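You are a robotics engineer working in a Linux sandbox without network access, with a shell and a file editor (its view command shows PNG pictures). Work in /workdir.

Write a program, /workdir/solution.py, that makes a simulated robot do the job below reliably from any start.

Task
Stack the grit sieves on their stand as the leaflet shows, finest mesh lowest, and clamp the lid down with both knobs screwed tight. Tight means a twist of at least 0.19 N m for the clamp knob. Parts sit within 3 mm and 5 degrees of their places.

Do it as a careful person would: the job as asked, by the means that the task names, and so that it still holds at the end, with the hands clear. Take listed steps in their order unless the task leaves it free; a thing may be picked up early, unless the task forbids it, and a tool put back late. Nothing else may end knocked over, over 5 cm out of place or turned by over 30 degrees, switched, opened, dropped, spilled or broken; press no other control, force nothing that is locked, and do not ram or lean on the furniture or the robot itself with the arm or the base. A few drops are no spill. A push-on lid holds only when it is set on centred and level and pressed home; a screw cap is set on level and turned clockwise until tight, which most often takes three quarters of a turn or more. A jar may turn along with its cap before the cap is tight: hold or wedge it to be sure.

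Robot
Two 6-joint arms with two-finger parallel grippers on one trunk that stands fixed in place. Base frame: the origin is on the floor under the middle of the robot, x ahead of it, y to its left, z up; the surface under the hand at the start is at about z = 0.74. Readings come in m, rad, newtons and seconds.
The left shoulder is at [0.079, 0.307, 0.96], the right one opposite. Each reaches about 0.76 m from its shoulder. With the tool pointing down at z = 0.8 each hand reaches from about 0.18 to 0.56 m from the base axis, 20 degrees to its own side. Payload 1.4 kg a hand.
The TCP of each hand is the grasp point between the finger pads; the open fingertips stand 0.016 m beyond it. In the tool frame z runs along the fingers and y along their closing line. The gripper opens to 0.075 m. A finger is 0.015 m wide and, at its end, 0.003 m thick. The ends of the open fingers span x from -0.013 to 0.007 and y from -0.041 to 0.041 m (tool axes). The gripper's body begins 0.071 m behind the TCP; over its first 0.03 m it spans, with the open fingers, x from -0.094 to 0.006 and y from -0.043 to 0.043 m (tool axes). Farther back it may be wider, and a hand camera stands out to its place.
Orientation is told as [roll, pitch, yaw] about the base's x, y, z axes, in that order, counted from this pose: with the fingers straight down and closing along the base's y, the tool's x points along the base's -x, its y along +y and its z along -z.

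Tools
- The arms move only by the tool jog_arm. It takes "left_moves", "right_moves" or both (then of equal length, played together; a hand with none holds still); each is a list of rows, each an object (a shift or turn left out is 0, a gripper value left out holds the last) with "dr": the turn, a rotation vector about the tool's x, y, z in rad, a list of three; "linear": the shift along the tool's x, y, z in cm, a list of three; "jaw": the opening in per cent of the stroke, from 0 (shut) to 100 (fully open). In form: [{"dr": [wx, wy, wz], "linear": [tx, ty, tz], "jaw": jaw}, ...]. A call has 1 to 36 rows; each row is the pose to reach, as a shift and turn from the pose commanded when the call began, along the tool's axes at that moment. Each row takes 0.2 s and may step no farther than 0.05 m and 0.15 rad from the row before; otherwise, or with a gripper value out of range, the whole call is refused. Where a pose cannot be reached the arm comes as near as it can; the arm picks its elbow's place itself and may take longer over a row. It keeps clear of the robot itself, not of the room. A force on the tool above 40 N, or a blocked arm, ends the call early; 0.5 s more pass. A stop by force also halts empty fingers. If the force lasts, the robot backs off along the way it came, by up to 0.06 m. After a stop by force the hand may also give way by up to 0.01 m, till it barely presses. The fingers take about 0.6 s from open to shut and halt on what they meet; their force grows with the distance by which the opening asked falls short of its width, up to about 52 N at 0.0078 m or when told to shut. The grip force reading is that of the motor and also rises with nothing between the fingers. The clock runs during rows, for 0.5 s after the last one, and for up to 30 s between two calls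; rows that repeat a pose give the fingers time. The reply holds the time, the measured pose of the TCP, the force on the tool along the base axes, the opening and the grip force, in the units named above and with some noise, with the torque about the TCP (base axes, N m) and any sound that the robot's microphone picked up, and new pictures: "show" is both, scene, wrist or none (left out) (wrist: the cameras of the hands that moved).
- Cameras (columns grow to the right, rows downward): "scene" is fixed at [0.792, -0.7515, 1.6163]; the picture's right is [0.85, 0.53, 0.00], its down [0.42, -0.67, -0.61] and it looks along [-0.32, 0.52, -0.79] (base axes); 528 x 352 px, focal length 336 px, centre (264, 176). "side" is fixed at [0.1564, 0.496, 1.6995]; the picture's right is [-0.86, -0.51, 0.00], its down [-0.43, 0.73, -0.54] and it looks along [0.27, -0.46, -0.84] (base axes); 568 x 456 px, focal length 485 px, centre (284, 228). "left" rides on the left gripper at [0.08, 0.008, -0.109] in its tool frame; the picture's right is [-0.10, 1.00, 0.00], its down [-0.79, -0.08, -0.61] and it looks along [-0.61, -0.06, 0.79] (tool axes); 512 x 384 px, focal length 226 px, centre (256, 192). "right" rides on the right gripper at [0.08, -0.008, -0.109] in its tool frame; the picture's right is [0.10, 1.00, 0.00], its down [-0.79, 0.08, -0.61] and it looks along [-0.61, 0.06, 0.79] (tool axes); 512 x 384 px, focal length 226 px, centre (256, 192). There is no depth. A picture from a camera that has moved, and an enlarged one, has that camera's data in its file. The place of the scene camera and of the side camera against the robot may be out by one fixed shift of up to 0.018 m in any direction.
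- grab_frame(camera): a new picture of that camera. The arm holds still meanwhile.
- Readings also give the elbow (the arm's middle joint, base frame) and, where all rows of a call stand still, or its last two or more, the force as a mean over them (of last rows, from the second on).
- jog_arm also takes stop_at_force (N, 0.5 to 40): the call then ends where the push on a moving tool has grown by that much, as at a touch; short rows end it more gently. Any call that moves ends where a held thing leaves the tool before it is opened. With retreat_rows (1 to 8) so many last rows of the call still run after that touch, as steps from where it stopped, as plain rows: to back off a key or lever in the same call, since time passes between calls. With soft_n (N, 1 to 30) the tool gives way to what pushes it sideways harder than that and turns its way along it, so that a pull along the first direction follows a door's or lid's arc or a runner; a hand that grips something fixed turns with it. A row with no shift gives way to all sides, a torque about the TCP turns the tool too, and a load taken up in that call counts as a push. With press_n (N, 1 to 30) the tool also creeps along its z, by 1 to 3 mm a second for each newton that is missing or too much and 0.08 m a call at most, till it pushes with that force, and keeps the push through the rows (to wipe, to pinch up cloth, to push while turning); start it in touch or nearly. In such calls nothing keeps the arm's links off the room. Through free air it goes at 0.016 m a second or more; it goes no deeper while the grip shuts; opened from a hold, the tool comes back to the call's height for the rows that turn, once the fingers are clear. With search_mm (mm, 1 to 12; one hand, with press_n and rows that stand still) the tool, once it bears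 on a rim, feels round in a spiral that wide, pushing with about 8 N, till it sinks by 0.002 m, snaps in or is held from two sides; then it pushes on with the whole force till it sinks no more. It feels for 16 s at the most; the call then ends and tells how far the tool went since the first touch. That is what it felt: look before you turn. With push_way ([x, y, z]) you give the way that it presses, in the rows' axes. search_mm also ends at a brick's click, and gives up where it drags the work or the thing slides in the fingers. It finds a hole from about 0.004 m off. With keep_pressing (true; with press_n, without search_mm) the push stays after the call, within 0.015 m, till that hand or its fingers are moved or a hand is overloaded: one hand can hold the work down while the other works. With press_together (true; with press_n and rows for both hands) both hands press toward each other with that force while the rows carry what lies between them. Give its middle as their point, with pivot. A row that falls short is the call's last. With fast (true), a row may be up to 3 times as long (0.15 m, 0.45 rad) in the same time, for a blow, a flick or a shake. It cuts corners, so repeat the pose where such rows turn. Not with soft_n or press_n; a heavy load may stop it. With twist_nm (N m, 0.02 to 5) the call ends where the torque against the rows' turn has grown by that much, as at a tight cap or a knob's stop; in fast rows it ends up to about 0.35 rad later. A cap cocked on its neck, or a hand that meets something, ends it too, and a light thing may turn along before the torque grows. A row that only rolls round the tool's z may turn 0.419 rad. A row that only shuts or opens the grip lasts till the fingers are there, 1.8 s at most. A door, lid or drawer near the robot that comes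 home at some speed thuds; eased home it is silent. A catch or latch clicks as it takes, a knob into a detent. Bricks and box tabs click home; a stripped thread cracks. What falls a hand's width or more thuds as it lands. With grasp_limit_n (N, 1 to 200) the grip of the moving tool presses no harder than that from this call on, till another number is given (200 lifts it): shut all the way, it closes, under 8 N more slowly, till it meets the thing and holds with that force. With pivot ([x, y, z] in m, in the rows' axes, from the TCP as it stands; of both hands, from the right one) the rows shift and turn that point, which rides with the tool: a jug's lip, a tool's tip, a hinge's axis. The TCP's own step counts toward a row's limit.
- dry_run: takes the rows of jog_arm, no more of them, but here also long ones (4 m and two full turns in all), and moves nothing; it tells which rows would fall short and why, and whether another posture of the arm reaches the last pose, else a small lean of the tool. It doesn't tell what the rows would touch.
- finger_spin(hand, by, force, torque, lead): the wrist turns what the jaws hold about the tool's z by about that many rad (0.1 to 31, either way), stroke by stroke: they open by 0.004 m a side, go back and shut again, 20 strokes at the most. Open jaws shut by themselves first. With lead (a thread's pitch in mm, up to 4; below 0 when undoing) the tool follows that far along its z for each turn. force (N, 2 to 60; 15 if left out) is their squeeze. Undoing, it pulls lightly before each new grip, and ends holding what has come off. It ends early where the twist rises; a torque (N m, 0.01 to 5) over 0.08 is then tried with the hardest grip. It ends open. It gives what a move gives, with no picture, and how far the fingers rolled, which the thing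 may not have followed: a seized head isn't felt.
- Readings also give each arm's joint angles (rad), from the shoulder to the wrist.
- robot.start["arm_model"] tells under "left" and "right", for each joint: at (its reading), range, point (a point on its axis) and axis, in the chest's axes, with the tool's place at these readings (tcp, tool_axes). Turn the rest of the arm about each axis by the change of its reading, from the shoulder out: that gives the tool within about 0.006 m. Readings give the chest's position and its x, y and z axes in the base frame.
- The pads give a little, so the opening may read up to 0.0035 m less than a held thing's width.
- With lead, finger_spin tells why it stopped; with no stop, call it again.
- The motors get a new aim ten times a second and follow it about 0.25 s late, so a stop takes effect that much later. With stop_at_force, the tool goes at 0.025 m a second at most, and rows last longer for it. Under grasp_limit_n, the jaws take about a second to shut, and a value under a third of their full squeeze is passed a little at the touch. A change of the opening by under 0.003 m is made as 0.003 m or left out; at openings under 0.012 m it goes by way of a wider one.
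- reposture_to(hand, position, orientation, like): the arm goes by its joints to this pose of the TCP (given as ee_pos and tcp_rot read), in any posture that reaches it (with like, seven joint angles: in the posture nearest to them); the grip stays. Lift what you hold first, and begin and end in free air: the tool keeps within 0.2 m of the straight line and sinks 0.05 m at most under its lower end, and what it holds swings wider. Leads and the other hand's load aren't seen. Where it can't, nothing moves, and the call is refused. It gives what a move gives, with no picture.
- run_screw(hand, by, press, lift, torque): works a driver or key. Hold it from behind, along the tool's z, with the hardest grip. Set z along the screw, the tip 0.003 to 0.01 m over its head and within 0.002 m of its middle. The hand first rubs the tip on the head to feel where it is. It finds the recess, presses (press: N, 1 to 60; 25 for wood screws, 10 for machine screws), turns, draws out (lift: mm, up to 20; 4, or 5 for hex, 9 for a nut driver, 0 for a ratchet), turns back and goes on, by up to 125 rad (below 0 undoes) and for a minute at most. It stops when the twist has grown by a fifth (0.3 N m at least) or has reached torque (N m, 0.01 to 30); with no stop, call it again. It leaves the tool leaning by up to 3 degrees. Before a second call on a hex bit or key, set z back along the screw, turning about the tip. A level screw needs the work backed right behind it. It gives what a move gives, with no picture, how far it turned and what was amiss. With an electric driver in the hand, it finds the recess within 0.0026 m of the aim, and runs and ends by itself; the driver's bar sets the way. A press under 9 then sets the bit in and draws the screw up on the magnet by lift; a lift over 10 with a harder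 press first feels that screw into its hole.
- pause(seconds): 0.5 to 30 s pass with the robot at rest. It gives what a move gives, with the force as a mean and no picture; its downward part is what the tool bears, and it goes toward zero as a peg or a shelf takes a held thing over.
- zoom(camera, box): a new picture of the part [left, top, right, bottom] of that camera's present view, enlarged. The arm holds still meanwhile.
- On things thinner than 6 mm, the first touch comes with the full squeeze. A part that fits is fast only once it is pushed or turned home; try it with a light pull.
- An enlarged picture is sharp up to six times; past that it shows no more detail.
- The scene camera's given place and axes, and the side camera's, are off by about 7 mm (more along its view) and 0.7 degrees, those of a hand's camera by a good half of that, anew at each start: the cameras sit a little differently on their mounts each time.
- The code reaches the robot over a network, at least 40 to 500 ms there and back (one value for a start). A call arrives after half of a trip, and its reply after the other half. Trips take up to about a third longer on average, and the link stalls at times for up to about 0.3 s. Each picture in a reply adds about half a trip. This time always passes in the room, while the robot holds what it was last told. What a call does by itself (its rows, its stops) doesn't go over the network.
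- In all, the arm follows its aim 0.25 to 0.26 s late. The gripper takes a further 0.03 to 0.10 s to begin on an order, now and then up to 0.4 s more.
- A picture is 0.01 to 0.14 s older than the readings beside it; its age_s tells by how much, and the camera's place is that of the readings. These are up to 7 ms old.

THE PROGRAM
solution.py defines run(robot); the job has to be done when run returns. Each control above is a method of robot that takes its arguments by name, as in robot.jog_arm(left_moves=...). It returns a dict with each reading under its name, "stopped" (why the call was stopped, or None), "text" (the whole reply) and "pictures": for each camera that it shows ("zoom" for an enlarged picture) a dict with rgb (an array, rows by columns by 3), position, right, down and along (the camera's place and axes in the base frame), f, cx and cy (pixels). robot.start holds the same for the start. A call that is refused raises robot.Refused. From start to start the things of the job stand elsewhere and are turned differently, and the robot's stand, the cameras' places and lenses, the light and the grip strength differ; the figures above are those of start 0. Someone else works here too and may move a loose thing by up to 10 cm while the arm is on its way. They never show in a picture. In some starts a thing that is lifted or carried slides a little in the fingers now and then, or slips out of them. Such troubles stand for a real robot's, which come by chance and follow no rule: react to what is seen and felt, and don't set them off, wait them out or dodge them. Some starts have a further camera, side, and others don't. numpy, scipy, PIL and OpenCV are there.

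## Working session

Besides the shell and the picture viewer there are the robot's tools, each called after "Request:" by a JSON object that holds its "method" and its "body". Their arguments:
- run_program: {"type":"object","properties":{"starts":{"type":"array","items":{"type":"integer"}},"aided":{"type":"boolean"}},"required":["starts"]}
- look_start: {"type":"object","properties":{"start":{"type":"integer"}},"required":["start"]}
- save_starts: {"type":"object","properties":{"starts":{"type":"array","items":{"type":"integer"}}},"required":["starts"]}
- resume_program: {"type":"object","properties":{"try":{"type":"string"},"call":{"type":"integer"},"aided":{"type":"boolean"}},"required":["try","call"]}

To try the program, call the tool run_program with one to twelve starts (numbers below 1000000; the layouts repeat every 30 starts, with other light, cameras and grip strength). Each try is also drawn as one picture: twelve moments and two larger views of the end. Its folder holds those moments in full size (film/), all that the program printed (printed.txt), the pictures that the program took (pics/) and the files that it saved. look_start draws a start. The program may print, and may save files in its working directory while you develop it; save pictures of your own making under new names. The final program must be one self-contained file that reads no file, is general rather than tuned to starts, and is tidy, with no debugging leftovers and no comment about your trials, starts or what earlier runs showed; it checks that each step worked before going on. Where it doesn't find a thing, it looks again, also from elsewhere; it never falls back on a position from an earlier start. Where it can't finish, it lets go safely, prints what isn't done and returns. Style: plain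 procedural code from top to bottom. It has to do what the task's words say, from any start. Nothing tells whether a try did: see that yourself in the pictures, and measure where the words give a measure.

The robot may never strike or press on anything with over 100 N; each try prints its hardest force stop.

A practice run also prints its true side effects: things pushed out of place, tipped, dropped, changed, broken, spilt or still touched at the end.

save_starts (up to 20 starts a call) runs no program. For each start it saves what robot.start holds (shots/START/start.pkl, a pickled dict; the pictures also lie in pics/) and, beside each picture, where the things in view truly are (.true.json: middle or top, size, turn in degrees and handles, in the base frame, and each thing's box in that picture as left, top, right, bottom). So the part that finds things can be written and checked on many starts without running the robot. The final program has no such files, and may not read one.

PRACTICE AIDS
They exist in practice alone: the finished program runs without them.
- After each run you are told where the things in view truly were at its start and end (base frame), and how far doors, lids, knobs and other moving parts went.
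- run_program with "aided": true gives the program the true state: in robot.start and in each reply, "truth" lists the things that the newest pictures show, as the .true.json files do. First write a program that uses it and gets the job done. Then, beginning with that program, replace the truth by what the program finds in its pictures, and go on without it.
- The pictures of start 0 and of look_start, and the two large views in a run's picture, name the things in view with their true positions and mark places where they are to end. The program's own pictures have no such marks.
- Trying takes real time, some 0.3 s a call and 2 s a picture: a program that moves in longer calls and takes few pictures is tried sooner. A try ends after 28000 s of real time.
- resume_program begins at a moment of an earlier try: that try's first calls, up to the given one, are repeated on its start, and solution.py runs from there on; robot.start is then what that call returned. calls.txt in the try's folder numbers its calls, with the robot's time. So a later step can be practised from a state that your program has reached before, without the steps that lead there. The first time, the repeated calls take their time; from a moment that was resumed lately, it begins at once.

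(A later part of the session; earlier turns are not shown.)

Request:
{"method": "run_program", "body": {"starts": [0,3,5,9], "aided": true}}

```text
start 0: the program ran to its end; ended at 260 s after 66 calls; force stops 0; side effects: none; picture: runs/006_start0/film.png
truly, at the start (base frame, m): sieve stand middle [0.46, -0.093, 0.863], turned -88.0 degrees; catch pan middle [0.406, 0.072, 0.757], turned -90.0 degrees; sieve frame middle [0.612, -0.028, 0.758], turned -87.0 degrees; red mesh insert middle [0.544, -0.282, 0.752], turned 84.0 degrees; sieve frame middle [0.613, 0.168, 0.758], turned 44.0 degrees; yellow mesh insert middle [0.353, -0.45, 0.752], turned 171.0 degrees; sieve frame middle [0.602, 0.314, 0.758], turned -63.0 degrees; green mesh insert middle [0.418, -0.265, 0.752], turned -100.0 degrees; sieve frame middle [0.396, 0.216, 0.758], turned 94.0 degrees; blue mesh insert middle [0.485, -0.412, 0.752], turned -91.0 degrees; filling collar middle [0.435, 0.42, 0.762], turned -5.0 degrees; sieve lid middle [0.6, -0.593, 0.755], turned 14.0 degrees; clamp bar middle [0.312, -0.134, 0.746], turned 83.0 degrees; clamp knob middle [0.301, -0.288, 0.747], turned 163.0 degrees; clamp knob middle [0.461, -0.519, 0.747], turned 54.0 degrees; small blue echeveria middle [0.386, 0.771, 0.77], turned -90.0 degrees
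truly, at the end (base frame, m): sieve stand middle [0.46, -0.093, 0.863], turned -88.0 degrees; catch pan middle [0.406, 0.072, 0.757], turned -90.0 degrees; sieve frame middle [0.612, -0.028, 0.758], turned -87.0 degrees; red mesh insert middle [0.544, -0.282, 0.752], turned 84.0 degrees; sieve frame middle [0.613, 0.168, 0.758], turned 44.0 degrees; yellow mesh insert middle [0.353, -0.45, 0.752], turned 171.0 degrees; sieve frame middle [0.602, 0.314, 0.758], turned -63.0 degrees; green mesh insert middle [0.418, -0.265, 0.752], turned -100.0 degrees; sieve frame middle [0.396, 0.216, 0.758], turned 94.0 degrees; blue mesh insert middle [0.485, -0.412, 0.752], turned -91.0 degrees; filling collar middle [0.435, 0.42, 0.762], turned -5.0 degrees; sieve lid middle [0.6, -0.593, 0.755], turned 14.0 degrees; clamp bar middle [0.312, -0.134, 0.746], turned 83.0 degrees; clamp knob middle [0.301, -0.288, 0.747], turned 163.0 degrees; clamp knob middle [0.461, -0.519, 0.747], turned 54.0 degrees; small blue echeveria middle [0.386, 0.771, 0.77], turned -90.0 degrees
eft 3 [-0.9  1.  -1. ] [0.0, -0.3, -0.1]
left 4 [ 1.1 -0.6 -0.3] [0.0, -0.3, 0.4]
left 5 [ 0.3 -0.3 -1.1] [-0.4, 0.7, 0.3]
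left 6 [ 0.5 -1.6  0.4] [1.1, -0.4, 0.6]
left 7 [-0.   1.3  0.3] [-0.8, -0.6, 0.4]
left 8 [ 0.2 -0.4 -0.7] [-0.8, 0.9, -0.1]
left 9 [-0.1 -0.2  0.1] [0.2, -0.3, -0.7]
left 10 [-0.6  1.   0.2] [-1.2, 0.7, -0.2]
left 11 [-0.  -0.8  0.3] [-0.1, -0.2, -0.4]
left 12 [-0.3 -0.2  0.5] [0.5, 0.2, -0.7]
left 13 [ 0.3 -0.7 -2.2] [0.1, 0.2, 0.4]
left 14 [-0.4  0.2  1.5] [-1.0, -0.1, -1.0]
left 15 [ 1.1  0.5 -0.9] [0.1, -0.3, 0.4]
left 16 [-0.5 -1.3 -0.5] [-1.7, 1.5, 0.3]
left 17 [0.3 0.7 1.2] [0.9, -0.7, -0.7]
left 18 [0.9 0.6 0.5] [0.1, -0.6, -0.2]
left 19 [-0.8 -0.2 -2.1] [0.0, -1.1, -0.4]
left 20 [-0.4 -0.5  1. ] [-0.4, -1.0, -0.6]
left 21 [ 1.4 -0.2  0.8] [-2.4, 0.0, -0.6]
left 22 [-1.   1.7 -1.6] [1.5, -1.1, 1.4]
left 23 [-0.3 -0.1  0.9] [1.2, -0.1, 1.2]
left 24 [ 0.1 -1.2  0.1] [-0.5, 0.3, 1.1]
left 25 [ 2.2 -1.  -0.7] [-0.3, 0.4, -0.7]
left 26 [-0.5  1.5 -0.2] [-0.7, -0.8, -0.2]
left 27 [-1.2  0.7 -0.9] [1.8, 0.6, 0.3]
left 28 [ 1.  -0.4  1.3] [-0.3, 0.6, 1.1]
left 29 [ 0.  -0.6 -1.2] [0.1, 0.6, 0.0]
left 30 [-0.3 -0.6 -0.7] [0.0, 0.8, 0.6]
right 0 [-0.7  0.1  0.8] [0.5, -0.4, 0.4]
right 1 [ 0.3  0.5 -0.1] [-0.1, 0.0, -0.7]
right 2 [ 1.4 -0.1 -0.8] [-0.1, 0.2, 0.9]
right 3 [-1.5  0.4  0.4] [-0.2, 0.5, 0.4]
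right 4 [ 1.  -1.7 -0.4] [1.0, -0.3, -0.4]
right 5 [-0.7  0.8 -0. ] [0.2, 0.2, 0.4]
right 6 [0.4 0.5 0.2] [0.5, 1.3, 1.0]
right 7 [ 0.6  0.1 -1.1] [2.2, -0.1, 0.0]
right 8 [ 0.8 -0.4 -0.2] [0.1, -0.1, 0.6]
right 9 [ 0.6  0.2 -0.5] [0.1, -0.5, -1.0]
right 10 [-0.9 -0.2  1.5] [0.1, -0.3, 0.0]
right 11 [ 0.6  1.  -0.1] [-0.3, -1.4, -1.9]
right 12 [-0.9 -2.4  0.9] [0.6, 0.3, -0.1]
right 13 [ 0.1  0.3 -0.8] [1.4, 1.0, -0.6]
right 14 [ 0.1  0.6 -0.8] [-0.5, 0.3, -0.1]
right 15 [ 1.2 -0.5  0.5] [0.1, 0.2, 1.0]
right 16 [-0.8  0.4 -0.4] [0.3, 0.2, -0.9]
right 17 [-1.  -0.9 -0.3] [0.6, 0.5, -0.3]
right 18 [0.5 1.1 0.6] [0.2, -0.2, -0.2]
right 19 [ 0.4 -1.1  0.2] [-0.6, -0.6, -0.2]
right 20 [-0.7 -0.2 -0.8] [-1.7, 0.7, 0.2]
right 21 [ 0.9  0.  -1.8] [0.7, 0.1, -0.2]
right 22 [-0.8 -0.6 -0.6] [0.9, 0.2, 0.2]
right 23 [ 1.1 -0.1  1.6] [-0.7, 0.5, -0.3]
right 24 [-1.6 -1.3  0.6] [0.5, 0.1, 0.7]
right 25 [ 1.  -0.5 -1.2] [0.2, -0.5, -0.4]
right 26 [ 0.2 -0.2  1. ] [0.4, 0.1, 1.2]
right 27 [-0.3 -0.2 -0.4] [0.0, -1.5, 0.4]
right 28 [0.2 0.5 0.7] [-0.3, -0.7, -0.4]
right 29 [ 0.4 -0.6  0.9] [-1.9, -0.5, -0.4]
right 30 [ 0.2  0.4 -0.9] [-0.5, -1.5, 0.4]

start 3: the program ran to its end; ended at 226 s after 66 calls; force stops 0; side effects: none; picture: runs/006_start3/film.png
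truly, at the start (base frame, m): sieve stand middle [0.535, 0.049, 0.863], turned -139.0 degrees; catch pan middle [0.464, 0.227, 0.757], turned -77.0 degrees; sieve frame middle [0.478, 0.399, 0.758], turned 112.0 degrees; red mesh insert middle [0.522, -0.126, 0.752], turned -95.0 degrees; sieve frame middle [0.605, 0.3, 0.758], turned -2.0 degrees; yellow mesh insert middle [0.417, -0.425, 0.752], turned 37.0 degrees; sieve frame middle [0.325, 0.481, 0.758], turned -144.0 degrees; green mesh insert middle [0.295, -0.184, 0.752], turned -145.0 degrees; sieve frame middle [0.304, 0.098, 0.758], turned -145.0 degrees; blue mesh insert middle [0.476, -0.258, 0.752], turned -173.0 degrees; filling collar middle [0.279, 0.339, 0.762], turned 85.0 degrees; sieve lid middle [0.577, -0.417, 0.755], turned 177.0 degrees; clamp bar middle [0.388, 0.048, 0.746], turned -90.0 degrees; clamp knob middle [0.604, -0.124, 0.747], turned -58.0 degrees; clamp knob middle [0.441, -0.113, 0.747], turned 106.0 degrees
truly, at the end (base frame, m): sieve stand middle [0.535, 0.049, 0.863], turned -139.0 degrees; catch pan middle [0.464, 0.227, 0.757], turned -77.0 degrees; sieve frame middle [0.478, 0.399, 0.758], turned 112.0 degrees; red mesh insert middle [0.522, -0.126, 0.752], turned -95.0 degrees; sieve frame middle [0.605, 0.3, 0.758], turned -2.0 degrees; yellow mesh insert middle [0.417, -0.425, 0.752], turned 37.0 degrees; sieve frame middle [0.325, 0.481, 0.758], turned -144.0 degrees; green mesh insert middle [0.295, -0.184, 0.752], turned -145.0 degrees; sieve frame middle [0.304, 0.098, 0.758], turned -145.0 degrees; blue mesh insert middle [0.476, -0.258, 0.752], turned -173.0 degrees; filling collar middle [0.279, 0.339, 0.762], turned 85.0 degrees; sieve lid middle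 [0.577, -0.417, 0.755], turned 177.0 degrees; clamp bar middle [0.388, 0.048, 0.746], turned -90.0 degrees; clamp knob middle [0.604, -0.124, 0.747], turned -58.0 degrees; clamp knob middle [0.441, -0.113, 0.747], turned 106.0 degrees
1, -0.5]
left 3 [-0.8  0.9 -0.6] [0.9, 0.7, 0.3]
left 4 [0.2 0.7 0.1] [1.1, 0.0, -0.3]
left 5 [-0.8  0.2 -0.7] [-0.2, 0.5, 0.7]
left 6 [-0.2 -1.  -0.3] [-0.4, 0.9, -1.1]
left 7 [ 0.6  0.6 -1.9] [0.2, 0.8, -0.6]
left 8 [-1.1 -0.  -0.3] [-1.1, 1.2, 1.0]
left 9 [-0.4  0.1 -0.1] [0.3, -1.0, -0.5]
left 10 [ 1.4 -1.6  1.5] [-0.4, 0.5, -0.2]
left 11 [-0.7  0.4 -0.9] [-0.4, -0.6, -0.2]
left 12 [0.5 1.2 1.5] [1.0, -0.6, 0.1]
left 13 [-1.6  0.2  0.8] [-1.1, 0.9, 0.4]
left 14 [ 1.  -0.9 -2.3] [1.0, -1.0, -0.2]
left 15 [-0.2  1.   1.1] [0.7, -0.8, 0.5]
left 16 [ 1.8 -1.7  0.1] [1.6, 0.2, -0.1]
left 17 [-2.6  0.1 -0.7] [0.6, 0.3, 0.3]
left 18 [ 0.5  0.9 -0.7] [-0.1, -0.3, 0.4]
left 19 [-0.8 -1.3  2.4] [-0.7, -0.7, 0.2]
left 20 [ 0.3  0.3 -0.3] [0.5, 0.3, 0.8]
left 21 [-0.2 -0.1 -0.1] [-0.3, -0.8, -0.3]
left 22 [-1.4 -0.3  0.8] [0.0, 0.3, 0.7]
left 23 [ 0.8 -0.3 -0.3] [0.1, 0.8, 0.1]
left 24 [-0.6 -0.2  0.5] [0.5, -0.2, 0.0]
left 25 [ 2.1  0.4 -0.3] [1.5, 0.4, -0.3]
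left 26 [-1.3 -0.2 -0.2] [1.0, 0.0, -0.7]
left 27 [ 1.  -0.3 -0.2] [0.0, -0.7, -0.6]
left 28 [-1.1  1.2 -1.3] [0.3, 1.2, 0.6]
left 29 [-1.6 -1.7  3.1] [-0.1, -0.8, 0.3]
left 30 [-0.5 -0.2  0.3] [-0.5, 0.4, 0.1]
right 0 [-0.1  0.1  0.1] [0.7, -0.3, 0.4]
right 1 [ 0.4 -1.1  0.3] [-0.7, 0.8, -1.0]
right 2 [-0.3  2.3 -0.5] [0.9, -0.2, -0.5]
right 3 [-0.5 -1.2  0. ] [-1.4, -0.9, -0.6]
right 4 [-0.2  1.   0.3] [0.5, 1.0, 0.6]
right 5 [ 0.6 -0.2 -1.2] [0.9, 0.2, -0.5]
right 6 [0.7 0.5 2.2] [0.3, 0.3, 0.6]
right 7 [-1.   1.8 -0.1] [-0.4, -0.3, 0.2]
right 8 [-0.4 -0.6 -1. ] [1.2, 0.3, 1.0]
right 9 [ 0.2 -1.4  0.4] [0.5, -0.4, -0.1]
right 10 [ 0.4  0.7 -0.6] [1.0, -0.1, -0.2]
right 11 [-0.6  1.5 -0.2] [-0.9, -0.1, 0.0]
right 12 [ 0.2 -2.1 -0.2] [0.0, 0.7, -0.3]
right 13 [ 0.8  0.9 -0.8] [-0.2, 0.5, -0.1]
right 14 [ 0.1 -1.1  0.1] [-0.5, 0.3, -0.6]
right 15 [-0.2  0.5 -1.9] [1.7, 0.1, 0.3]
right 16 [-0.2  0.1  0.3] [-0.9, -0.9, 0.5]
right 17 [1.  0.2 0.6] [-0.9, 0.5, -0.6]
right 18 [ 0.1 -0.1 -2. ] [0.4, -0.8, 0.1]
right 19 [-0.8  0.2 -0. ] [0.5, -0.1, 1.0]
right 20 [1.3 0.1 0.4] [0.0, -0.4, 1.3]
right 21 [-0.8 -0.5  0.6] [0.2, -1.8, 0.4]
right 22 [0.9 0.7 0.8] [-0.8, -0.8, -0.5]
right 23 [-0.8 -0.9 -0.4] [0.6, 1.0, 0.7]
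right 24 [1.4 0.2 0.3] [-1.4, -0.7, -0.6]
right 25 [-0.9  0.2 -0.3] [0.1, 0.3, -0.5]
right 26 [ 0.5  1.7 -0.1] [-1.0, -0.5, -0.2]
right 27 [ 0.1 -0.2  0.1] [0.6, 0.1, 0.5]
right 28 [ 1.1 -0.4 -1.1] [-0.1, 0.7, -1.1]
right 29 [ 0.2  0.2 -0.5] [-0.1, 1.4, -0.1]
right 30 [-0.  -0.4  0. ] [0.0, -0.1, 0.6]

start 5: the program ran to its end; ended at 221 s after 64 calls; force stops 0; side effects: none; picture: runs/006_start5/film.png
truly, at the start (base frame, m): sieve stand middle [0.406, 0.14, 0.863], turned 4.0 degrees; catch pan middle [0.264, 0.269, 0.757], turned 95.0 degrees; sieve frame middle [0.404, 0.435, 0.758], turned 30.0 degrees; red mesh insert middle [0.53, -0.08, 0.752], turned -6.0 degrees; sieve frame middle [0.571, 0.408, 0.758], turned -9.0 degrees; yellow mesh insert middle [0.288, -0.171, 0.752], turned 73.0 degrees; sieve frame middle [0.485, 0.568, 0.758], turned 91.0 degrees; green mesh insert middle [0.568, 0.064, 0.752], turned 5.0 degrees; sieve frame middle [0.271, 0.431, 0.758], turned 176.0 degrees; blue mesh insert middle [0.403, -0.112, 0.752], turned 7.0 degrees; filling collar middle [0.366, 0.572, 0.762], turned 50.0 degrees; sieve lid middle [0.445, -0.287, 0.755], turned -33.0 degrees; clamp bar middle [0.238, 0.109, 0.746], turned 88.0 degrees; clamp knob middle [0.56, -0.417, 0.747], turned -168.0 degrees; clamp knob middle [0.531, -0.188, 0.747], turned 154.0 degrees
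truly, at the end (base frame, m): sieve stand middle [0.406, 0.14, 0.863], turned 4.0 degrees; catch pan middle [0.264, 0.269, 0.757], turned 95.0 degrees; sieve frame middle [0.404, 0.435, 0.758], turned 30.0 degrees; red mesh insert middle [0.53, -0.08, 0.752], turned -6.0 degrees; sieve frame middle [0.571, 0.408, 0.758], turned -9.0 degrees; yellow mesh insert middle [0.288, -0.171, 0.752], turned 73.0 degrees; sieve frame middle [0.485, 0.568, 0.758], turned 91.0 degrees; green mesh insert middle [0.568, 0.064, 0.752], turned 5.0 degrees; sieve frame middle [0.271, 0.431, 0.758], turned 176.0 degrees; blue mesh insert middle [0.403, -0.112, 0.752], turned 7.0 degrees; filling collar middle [0.366, 0.572, 0.762], turned 50.0 degrees; sieve lid middle [0.445, -0.287, 0.755], turned -33.0 degrees; clamp bar middle [0.238, 0.109, 0.746], turned 88.0 degrees; clamp knob middle [0.56, -0.417, 0.747], turned -168.0 degrees; clamp knob middle [0.531, -0.188, 0.747], turned 154.0 degrees
, -0.5]
left 3 [1.8 0.4 1. ] [0.0, 0.8, -0.1]
left 4 [-0.1 -0.8 -1.4] [-1.0, -0.3, -1.2]
left 5 [-0.7  1.9  2.6] [-0.2, 0.1, -0.5]
left 6 [ 0.4  0.6 -0.8] [1.4, 0.6, -0.5]
left 7 [ 2.6 -0.5 -0.3] [0.0, -0.2, -0.8]
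left 8 [-0.2 -0.4  0.6] [0.8, -0.3, 0.3]
left 9 [-1.7 -0.9  0.9] [0.0, -0.4, 0.5]
left 10 [ 1.1 -0.4 -0.9] [0.1, 0.4, -0.5]
left 11 [-0.2 -0.1  0.5] [-1.6, -0.4, -0.5]
left 12 [0.7 3.  1.8] [0.1, 0.4, 0.1]
left 13 [ 0.3 -0.4 -2.3] [-0.5, 0.2, -0.6]
left 14 [-1.   0.1  2.4] [0.6, 2.1, -0.6]
left 15 [ 1.  -1.  -0.8] [1.5, 1.5, 0.5]
left 16 [1.3 0.6 0.6] [0.0, 0.6, -0.4]
left 17 [-0.  -0.8 -1.5] [0.6, -0.4, -0.3]
left 18 [ 1.  -0.5  1. ] [0.2, 0.2, 0.5]
left 19 [0.5 1.1 0.1] [-1.5, 2.0, 0.1]
left 20 [-1.5 -1.4  1.8] [0.6, -0.2, 0.1]
left 21 [-1.1 -0.5  0.7] [0.6, -0.2, 0.6]
left 22 [ 0.7  0.7 -1.3] [-0.1, -0.5, -0.5]
left 23 [-0.7  0.8  0.1] [-0.4, -0.8, -0.6]
left 24 [ 0.2  0.  -0.2] [0.2, 0.5, 0.4]
left 25 [ 0.8 -0.5 -0.4] [-0.7, 0.3, 0.6]
left 26 [-0.3  1.1  1.4] [1.0, 0.6, 0.9]
left 27 [-0.6 -1.1 -0.2] [0.7, -0.5, -0.7]
left 28 [0.1 0.5 1.3] [-0.4, -0.1, 0.6]
left 29 [-0.   0.4 -0.7] [0.1, -0.1, 1.0]
left 30 [ 0.6 -1.4  0.8] [-0.6, -0.2, -0.4]
right 0 [-1.3  0.5  0.1] [-0.4, -0.6, 0.6]
right 1 [0.8 2.  0. ] [-0.3, 0.0, 0.5]
right 2 [-1.1 -0.9  1.7] [-0.5, -0.5, -0.7]
right 3 [ 1.2 -0.1 -1.6] [-0.7, -0.7, -0.1]
right 4 [-1.6 -1.1  1. ] [-1.0, -0.1, -0.5]
right 5 [ 2.7 -1.5  0.9] [0.5, 0.0, 0.4]
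right 6 [-1.7  1.4 -0.7] [-1.6, -0.7, 0.3]
right 7 [ 1.   1.1 -1. ] [-0.1, 0.8, 0.5]
right 8 [-1.1 -0.1  2. ] [-0.4, -0.8, 0.0]
right 9 [1.8 0.  1. ] [0.1, 0.6, 0.9]
right 10 [-2.6 -0.3 -3.2] [0.9, -0.6, -0.6]
right 11 [ 0.6 -0.6  0.7] [-0.4, 0.5, 0.7]
right 12 [ 0.4  0.  -0. ] [-1.1, -0.5, -0.3]
right 13 [ 1.7 -0.9  0.5] [0.3, -0.5, 0.0]
right 14 [-0.9  0.4 -0.8] [-2.2, -0.9, -0.8]
right 15 [ 0.1 -0.5  1.4] [0.1, 0.9, 0.4]
right 16 [-1.1  0.3 -1.7] [1.0, -0.1, 0.1]
right 17 [1.3 1.  0.8] [-0.7, 0.1, 0.1]
right 18 [-0.4 -0.5 -0.9] [0.4, -0.9, -0.2]
right 19 [-0.1  1.3 -0.1] [0.0, -2.0, -0.1]
right 20 [1.7 0.5 1.2] [-1.3, -0.1, -0.5]
right 21 [-0.  -0.4 -1.8] [-0.2, -0.4, -0.2]
right 22 [-1.5 -1.6 -0.4] [-2.2, 0.3, -0.8]
right 23 [1.9 1.3 1.7] [-0.4, 0.0, 0.4]
right 24 [-0.9  0.7 -3.2] [1.3, -1.3, 0.5]
right 25 [ 0.7 -1.9 -0.3] [0.6, 0.3, -0.4]
right 26 [-1.   0.7  0.6] [0.1, 0.8, -0.2]
right 27 [-0.4  0.3  0.8] [0.9, 0.3, 0.3]
right 28 [-0.8 -1.5  0.6] [-0.2, 0.0, 0.2]
right 29 [-1.5  1.4  0.3] [-0.4, -1.2, 0.0]
right 30 [ 1.1  2.7 -0.8] [-0.1, 0.5, -0.3]

start 9: the program ran to its end; ended at 245 s after 64 calls; force stops 0; side effects: none; picture: runs/006_start9/film.png
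truly, at the start (base frame, m): sieve stand middle [0.468, 0.135, 0.863], turned -88.0 degrees; catch pan middle [0.31, 0.234, 0.757], turned -108.0 degrees; sieve frame middle [0.283, 0.071, 0.758], turned -79.0 degrees; red mesh insert middle [0.604, 0.049, 0.752], turned -15.0 degrees; sieve frame middle [0.485, 0.358, 0.758], turned -142.0 degrees; yellow mesh insert middle [0.352, -0.219, 0.752], turned -177.0 degrees; sieve frame middle [0.606, 0.538, 0.758], turned 119.0 degrees; green mesh insert middle [0.302, -0.103, 0.752], turned 139.0 degrees; sieve frame middle [0.341, 0.371, 0.758], turned -24.0 degrees; blue mesh insert middle [0.367, -0.369, 0.752], turned -124.0 degrees; filling collar middle [0.387, 0.498, 0.762], turned 110.0 degrees; sieve lid middle [0.522, -0.341, 0.755], turned 165.0 degrees; clamp bar middle [0.545, -0.103, 0.746], turned -154.0 degrees; clamp knob middle [0.445, -0.011, 0.747], turned 98.0 degrees; clamp knob middle [0.607, -0.242, 0.747], turned -32.0 degrees
truly, at the end (base frame, m): sieve stand middle [0.468, 0.135, 0.863], turned -88.0 degrees; catch pan middle [0.31, 0.234, 0.757], turned -108.0 degrees; sieve frame middle [0.283, 0.071, 0.758], turned -79.0 degrees; red mesh insert middle [0.604, 0.049, 0.752], turned -15.0 degrees; sieve frame middle [0.485, 0.358, 0.758], turned -142.0 degrees; yellow mesh insert middle [0.352, -0.219, 0.752], turned -177.0 degrees; sieve frame middle [0.606, 0.538, 0.758], turned 119.0 degrees; green mesh insert middle [0.302, -0.103, 0.752], turned 139.0 degrees; sieve frame middle [0.341, 0.371, 0.758], turned -24.0 degrees; blue mesh insert middle [0.367, -0.369, 0.752], turned -124.0 degrees; filling collar middle [0.387, 0.498, 0.762], turned 110.0 degrees; sieve lid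 middle [0.522, -0.341, 0.755], turned 165.0 degrees; clamp bar middle [0.545, -0.103, 0.746], turned -154.0 degrees; clamp knob middle [0.445, -0.011, 0.747], turned 98.0 degrees; clamp knob middle [0.607, -0.242, 0.747], turned -32.0 degrees
 0.2, -0.4]
left 3 [-0.2 -0.3 -1. ] [0.8, 0.5, -0.3]
left 4 [ 1.2 -0.1  1.3] [0.5, -0.3, 1.2]
left 5 [ 0.1  0.3 -0.4] [0.3, 0.9, 0.9]
left 6 [-2.  -1.1 -0. ] [0.7, -0.2, 0.6]
left 7 [ 1.3  0.7 -0.5] [0.0, 0.2, -0.3]
left 8 [-1.4 -0.6  0.5] [-0.5, 0.0, 0.2]
left 9 [-0.3 -0.2 -0.4] [-0.4, 0.3, 0.8]
left 10 [ 1.1  0.6 -0.1] [1.1, 0.4, 0.6]
left 11 [1.3 0.7 0.1] [0.0, -0.6, -0.6]
left 12 [-1.4 -1.2 -0.4] [-1.8, -0.7, 0.2]
left 13 [-0.1  0.6 -0.5] [-0.8, -0.3, -1.0]
left 14 [-0.4 -0.3 -2. ] [-0.9, 0.0, -1.3]
left 15 [ 0.4 -0.   1.5] [-0.8, -1.3, -0.6]
left 16 [-1.6 -1.3 -1. ] [-0.2, 0.6, -0.4]
left 17 [1.8 0.3 1.6] [0.0, -1.0, -0.5]
left 18 [-2.  -0.4  0.2] [-0.2, 0.5, -0.9]
left 19 [ 0.3 -0.4 -0.8] [-0.8, -0.2, 0.3]
left 20 [0.4 1.  1.2] [-0.1, -0.2, -0.6]
left 21 [1.9 0.9 1.3] [-1.0, 0.7, -0.1]
left 22 [-1.3 -0.6 -1.7] [0.1, -0.4, -0.3]
left 23 [-0.1  0.5  3. ] [-1.1, -0.5, -0.1]
left 24 [ 0.1 -1.9 -1.9] [1.2, 0.7, 1.4]
left 25 [2.7 2.6 0.4] [-1.4, 0.7, 0.2]
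left 26 [-1.5 -2.6 -0.2] [-0.9, 1.2, -0.1]
left 27 [ 0.6  0.1 -0.5] [-0.2, -0.1, -0.3]
left 28 [-2.3  0.6  0.2] [-0.5, -0.2, 0.4]
left 29 [ 0.  -0.3  1.7] [1.0, -0.2, -0.5]
left 30 [ 1.7  0.2 -1.3] [0.2, 0.8, 1.2]
right 0 [-0.9 -0.6 -0.1] [1.4, 0.2, 0.3]
right 1 [1.5 0.1 2.3] [-1.1, -0.3, 0.9]
right 2 [-0.5 -0.4  0.7] [-1.0, 0.0, -0.8]
right 3 [ 0.  -0.2 -1.9] [1.7, 0.2, 0.1]
right 4 [ 0.1 -1.3  0.3] [0.3, 1.6, 0.1]
right 5 [0.4 0.6 0.3] [-0.1, 0.6, -0.2]
right 6 [-0.9  1.8 -0.5] [0.6, 1.5, 0.5]
right 7 [-0.2 -1.2 -1.4] [0.2, -0.1, -0.6]
right 8 [0.5 1.1 1.4] [-0.1, 0.0, 0.6]
right 9 [ 0.3 -1.4 -0.7] [0.4, -0.3, 0.1]
right 10 [-0.1  0.8 -0.5] [0.9, 0.3, 1.1]
right 11 [-1.2  0.4 -1. ] [0.5, 0.8, -0.2]
right 12 [ 0.3 -0.9  0. ] [0.5, -0.4, -0.4]
right 13 [-1.9 -0.6  0.3] [-1.1, -0.3, -0.6]
right 14 [1.6 1.  1. ] [-1.0, -0.4, -0.5]
right 15 [-2.   1.  -0.3] [0.1, -0.8, -0.1]
right 16 [ 1.7 -1.  -0.2] [-0.6, 0.5, -0.5]
right 17 [ 1.   0.6 -0.2] [0.8, -0.2, -0.1]
right 18 [ 0.2 -1.9 -0. ] [-0.4, -0.6, 0.3]
right 19 [-1.7  0.6  0.5] [-0.5, 1.2, 0.2]
right 20 [ 0.2  0.5 -0.4] [1.3, 0.6, 1.1]
right 21 [1.1 0.8 0.8] [-1.8, -1.1, -0.2]
right 22 [-0.4 -0.7  0.7] [2.1, 1.5, 1.0]
right 23 [-0.1  1.4 -0.5] [1.2, 0.3, -0.3]
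right 24 [-1.4  0.5  0.9] [-1.5, -0.7, 0.8]
right 25 [ 0.1 -2.1 -2.3] [1.1, 1.1, -0.3]
right 26 [ 0.1 -0.2 -1.3] [0.8, 0.3, -0.3]
right 27 [0.  2.1 0.7] [-0.5, -0.3, -0.4]
right 28 [-0.5 -0.1 -0.6] [0.0, 0.3, 0.4]
right 29 [ 0.9 -1.6 -0.6] [0.4, 0.2, -0.1]
right 30 [-0.5  0.8  0.4] [-1.5, 0.9, -0.6]
```

```bash
ls /workdir/runs
```

```text
002_start0
003_start0
004_start0
005_start0
006_start0
006_start3
006_start5
006_start9
```

```bash
cd /workdir; ls; ls dev runs; cat dev/kin.py
```

```text
dev
pics
runs
shots
solution.py
start0
dev:
base0.py
e1.py
e2.py
e3.py
e4.py
geo.py
kin.py
mont.py
plan.py
shapes.py
track.py

runs:
002_start0
003_start0
004_start0
005_start0
006_start0
006_start3
006_start5
006_start9
import numpy as np
import cv2
from scipy import ndimage
from scipy.optimize import least_squares
from scipy.spatial.transform import Rotation

HANDS = ('left', 'right')
SIDE = {'left': -1.0, 'right': 1.0}
DOWN = np.diag([-1.0, 1.0, -1.0])
Q_LOW = np.array([-2.0, -1.535, 0.035, -1.535, 0.035, -2.059])
Q_HIGH = np.array([2.0, 2.059, 3.054, 1.535, 3.106, 2.059])
UPPER, FORE, FORE_BEND, WRIST = 0.264, np.hypot(0.06, 0.245), np.arctan2(0.06, 0.245), 0.074
TCP_OFFSET = np.array([0.044, 0.0, 0.1663])
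TABLE = 0.74


def rot(axis, angle):
    """Rotation matrices about a coordinate axis, for one angle or an array of them."""
    R = np.zeros(np.shape(angle) + (3, 3))
    i, j = (axis + 1) % 3, (axis + 2) % 3
    R[..., axis, axis] = 1
    R[..., i, i] = R[..., j, j] = np.cos(angle)
    R[..., j, i] = np.sin(angle)
    R[..., i, j] = -R[..., j, i]
    return R


def expm(v):
    return Rotation.from_rotvec(v).as_matrix()


def logm(R):
    return Rotation.from_matrix(R).as_rotvec()


def pose(R, p):
    T = np.zeros(np.broadcast_shapes(np.shape(R)[:-2], np.shape(p)[:-1]) + (4, 4))
    T[..., :3, :3], T[..., :3, 3], T[..., 3, 3] = R, p, 1
    return T


def inv(T):
    return np.linalg.inv(T)


def shifted(T, shift):
    return pose(T[..., :3, :3], T[..., :3, 3] + shift)


def tool_rotation(yaw, pitch=0.0):
    """Fingers closing level, leaning by `pitch` from straight down toward the heading `yaw`."""
    return rot(2, yaw) @ rot(1, -np.asarray(pitch)) @ DOWN


def arm_base(hand):
    return np.array([0.06, -0.3 * SIDE[hand], 0.96])


def links(hand, q):
    """Frames of the upper arm, forearm, wrist and tool for joint angles q (one set or many)."""
    s = SIDE[hand]
    R1 = rot(2, s * q[..., 0])
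    R2 = R1 @ rot(1, q[..., 1])
    R3 = R2 @ rot(1, q[..., 2])
    R4 = R3 @ rot(1, q[..., 3])
    R6 = R4 @ rot(0, s * (q[..., 4] - np.pi / 2)) @ rot(2, s * q[..., 5])
    shoulder = arm_base(hand) + 0.02 * R1[..., 0]
    elbow = shoulder + UPPER * R2[..., 2]
    wrist = elbow + R3 @ [-0.06, 0, 0.245]
    return pose(R2, shoulder), pose(R3, elbow), pose(R4, wrist), pose(R6, wrist + WRIST * R4[..., 2] + R6 @ TCP_OFFSET)


def fk(hand, q):
    return links(hand, q)[3]


def ik(hand, T):
    """Elbow-up joint angles for tool poses, and the room left to the nearest limit (below 0: out of reach)."""
    s = SIDE[hand]
    R = T[..., :3, :3]
    hub = T[..., :3, 3] - R @ TCP_OFFSET - arm_base(hand)
    heading = np.arctan2(hub[..., 1], hub[..., 0])
    M = rot(2, -heading) @ R
    swing = -np.arcsin(np.clip(M[..., 1, 2], -1, 1))
    pitch = np.arctan2(M[..., 0, 2], M[..., 2, 2]) % (2 * np.pi)
    roll = np.arctan2(M[..., 1, 0], M[..., 1, 1])
    r = np.hypot(hub[..., 0], hub[..., 1]) - 0.02 - WRIST * np.sin(pitch)
    z = hub[..., 2] - WRIST * np.cos(pitch)
    bend = np.arccos(np.clip((r * r + z * z - UPPER ** 2 - FORE ** 2) / (2 * UPPER * FORE), -1, 1))
    lift = np.arctan2(r, z) - np.arctan2(FORE * np.sin(bend), UPPER + FORE * np.cos(bend))
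    q = np.stack([s * heading, lift, bend + FORE_BEND, pitch - lift - bend - FORE_BEND, s * swing + np.pi / 2, s * roll], -1)
    return q, np.minimum(np.minimum(q - Q_LOW, Q_HIGH - q).min(-1), (bend - 0.15) / 2)


def read_pose(reply, hand):
    return pose(Rotation.from_euler('xyz', reply[hand + '_tcp_rot']).as_matrix() @ DOWN, reply[hand + '_ee_pos'])


def read_joints(reply, hand):
    return np.array(reply[hand + '_joint angles'])[[0, 1, 3, 4, 5, 6]]
```

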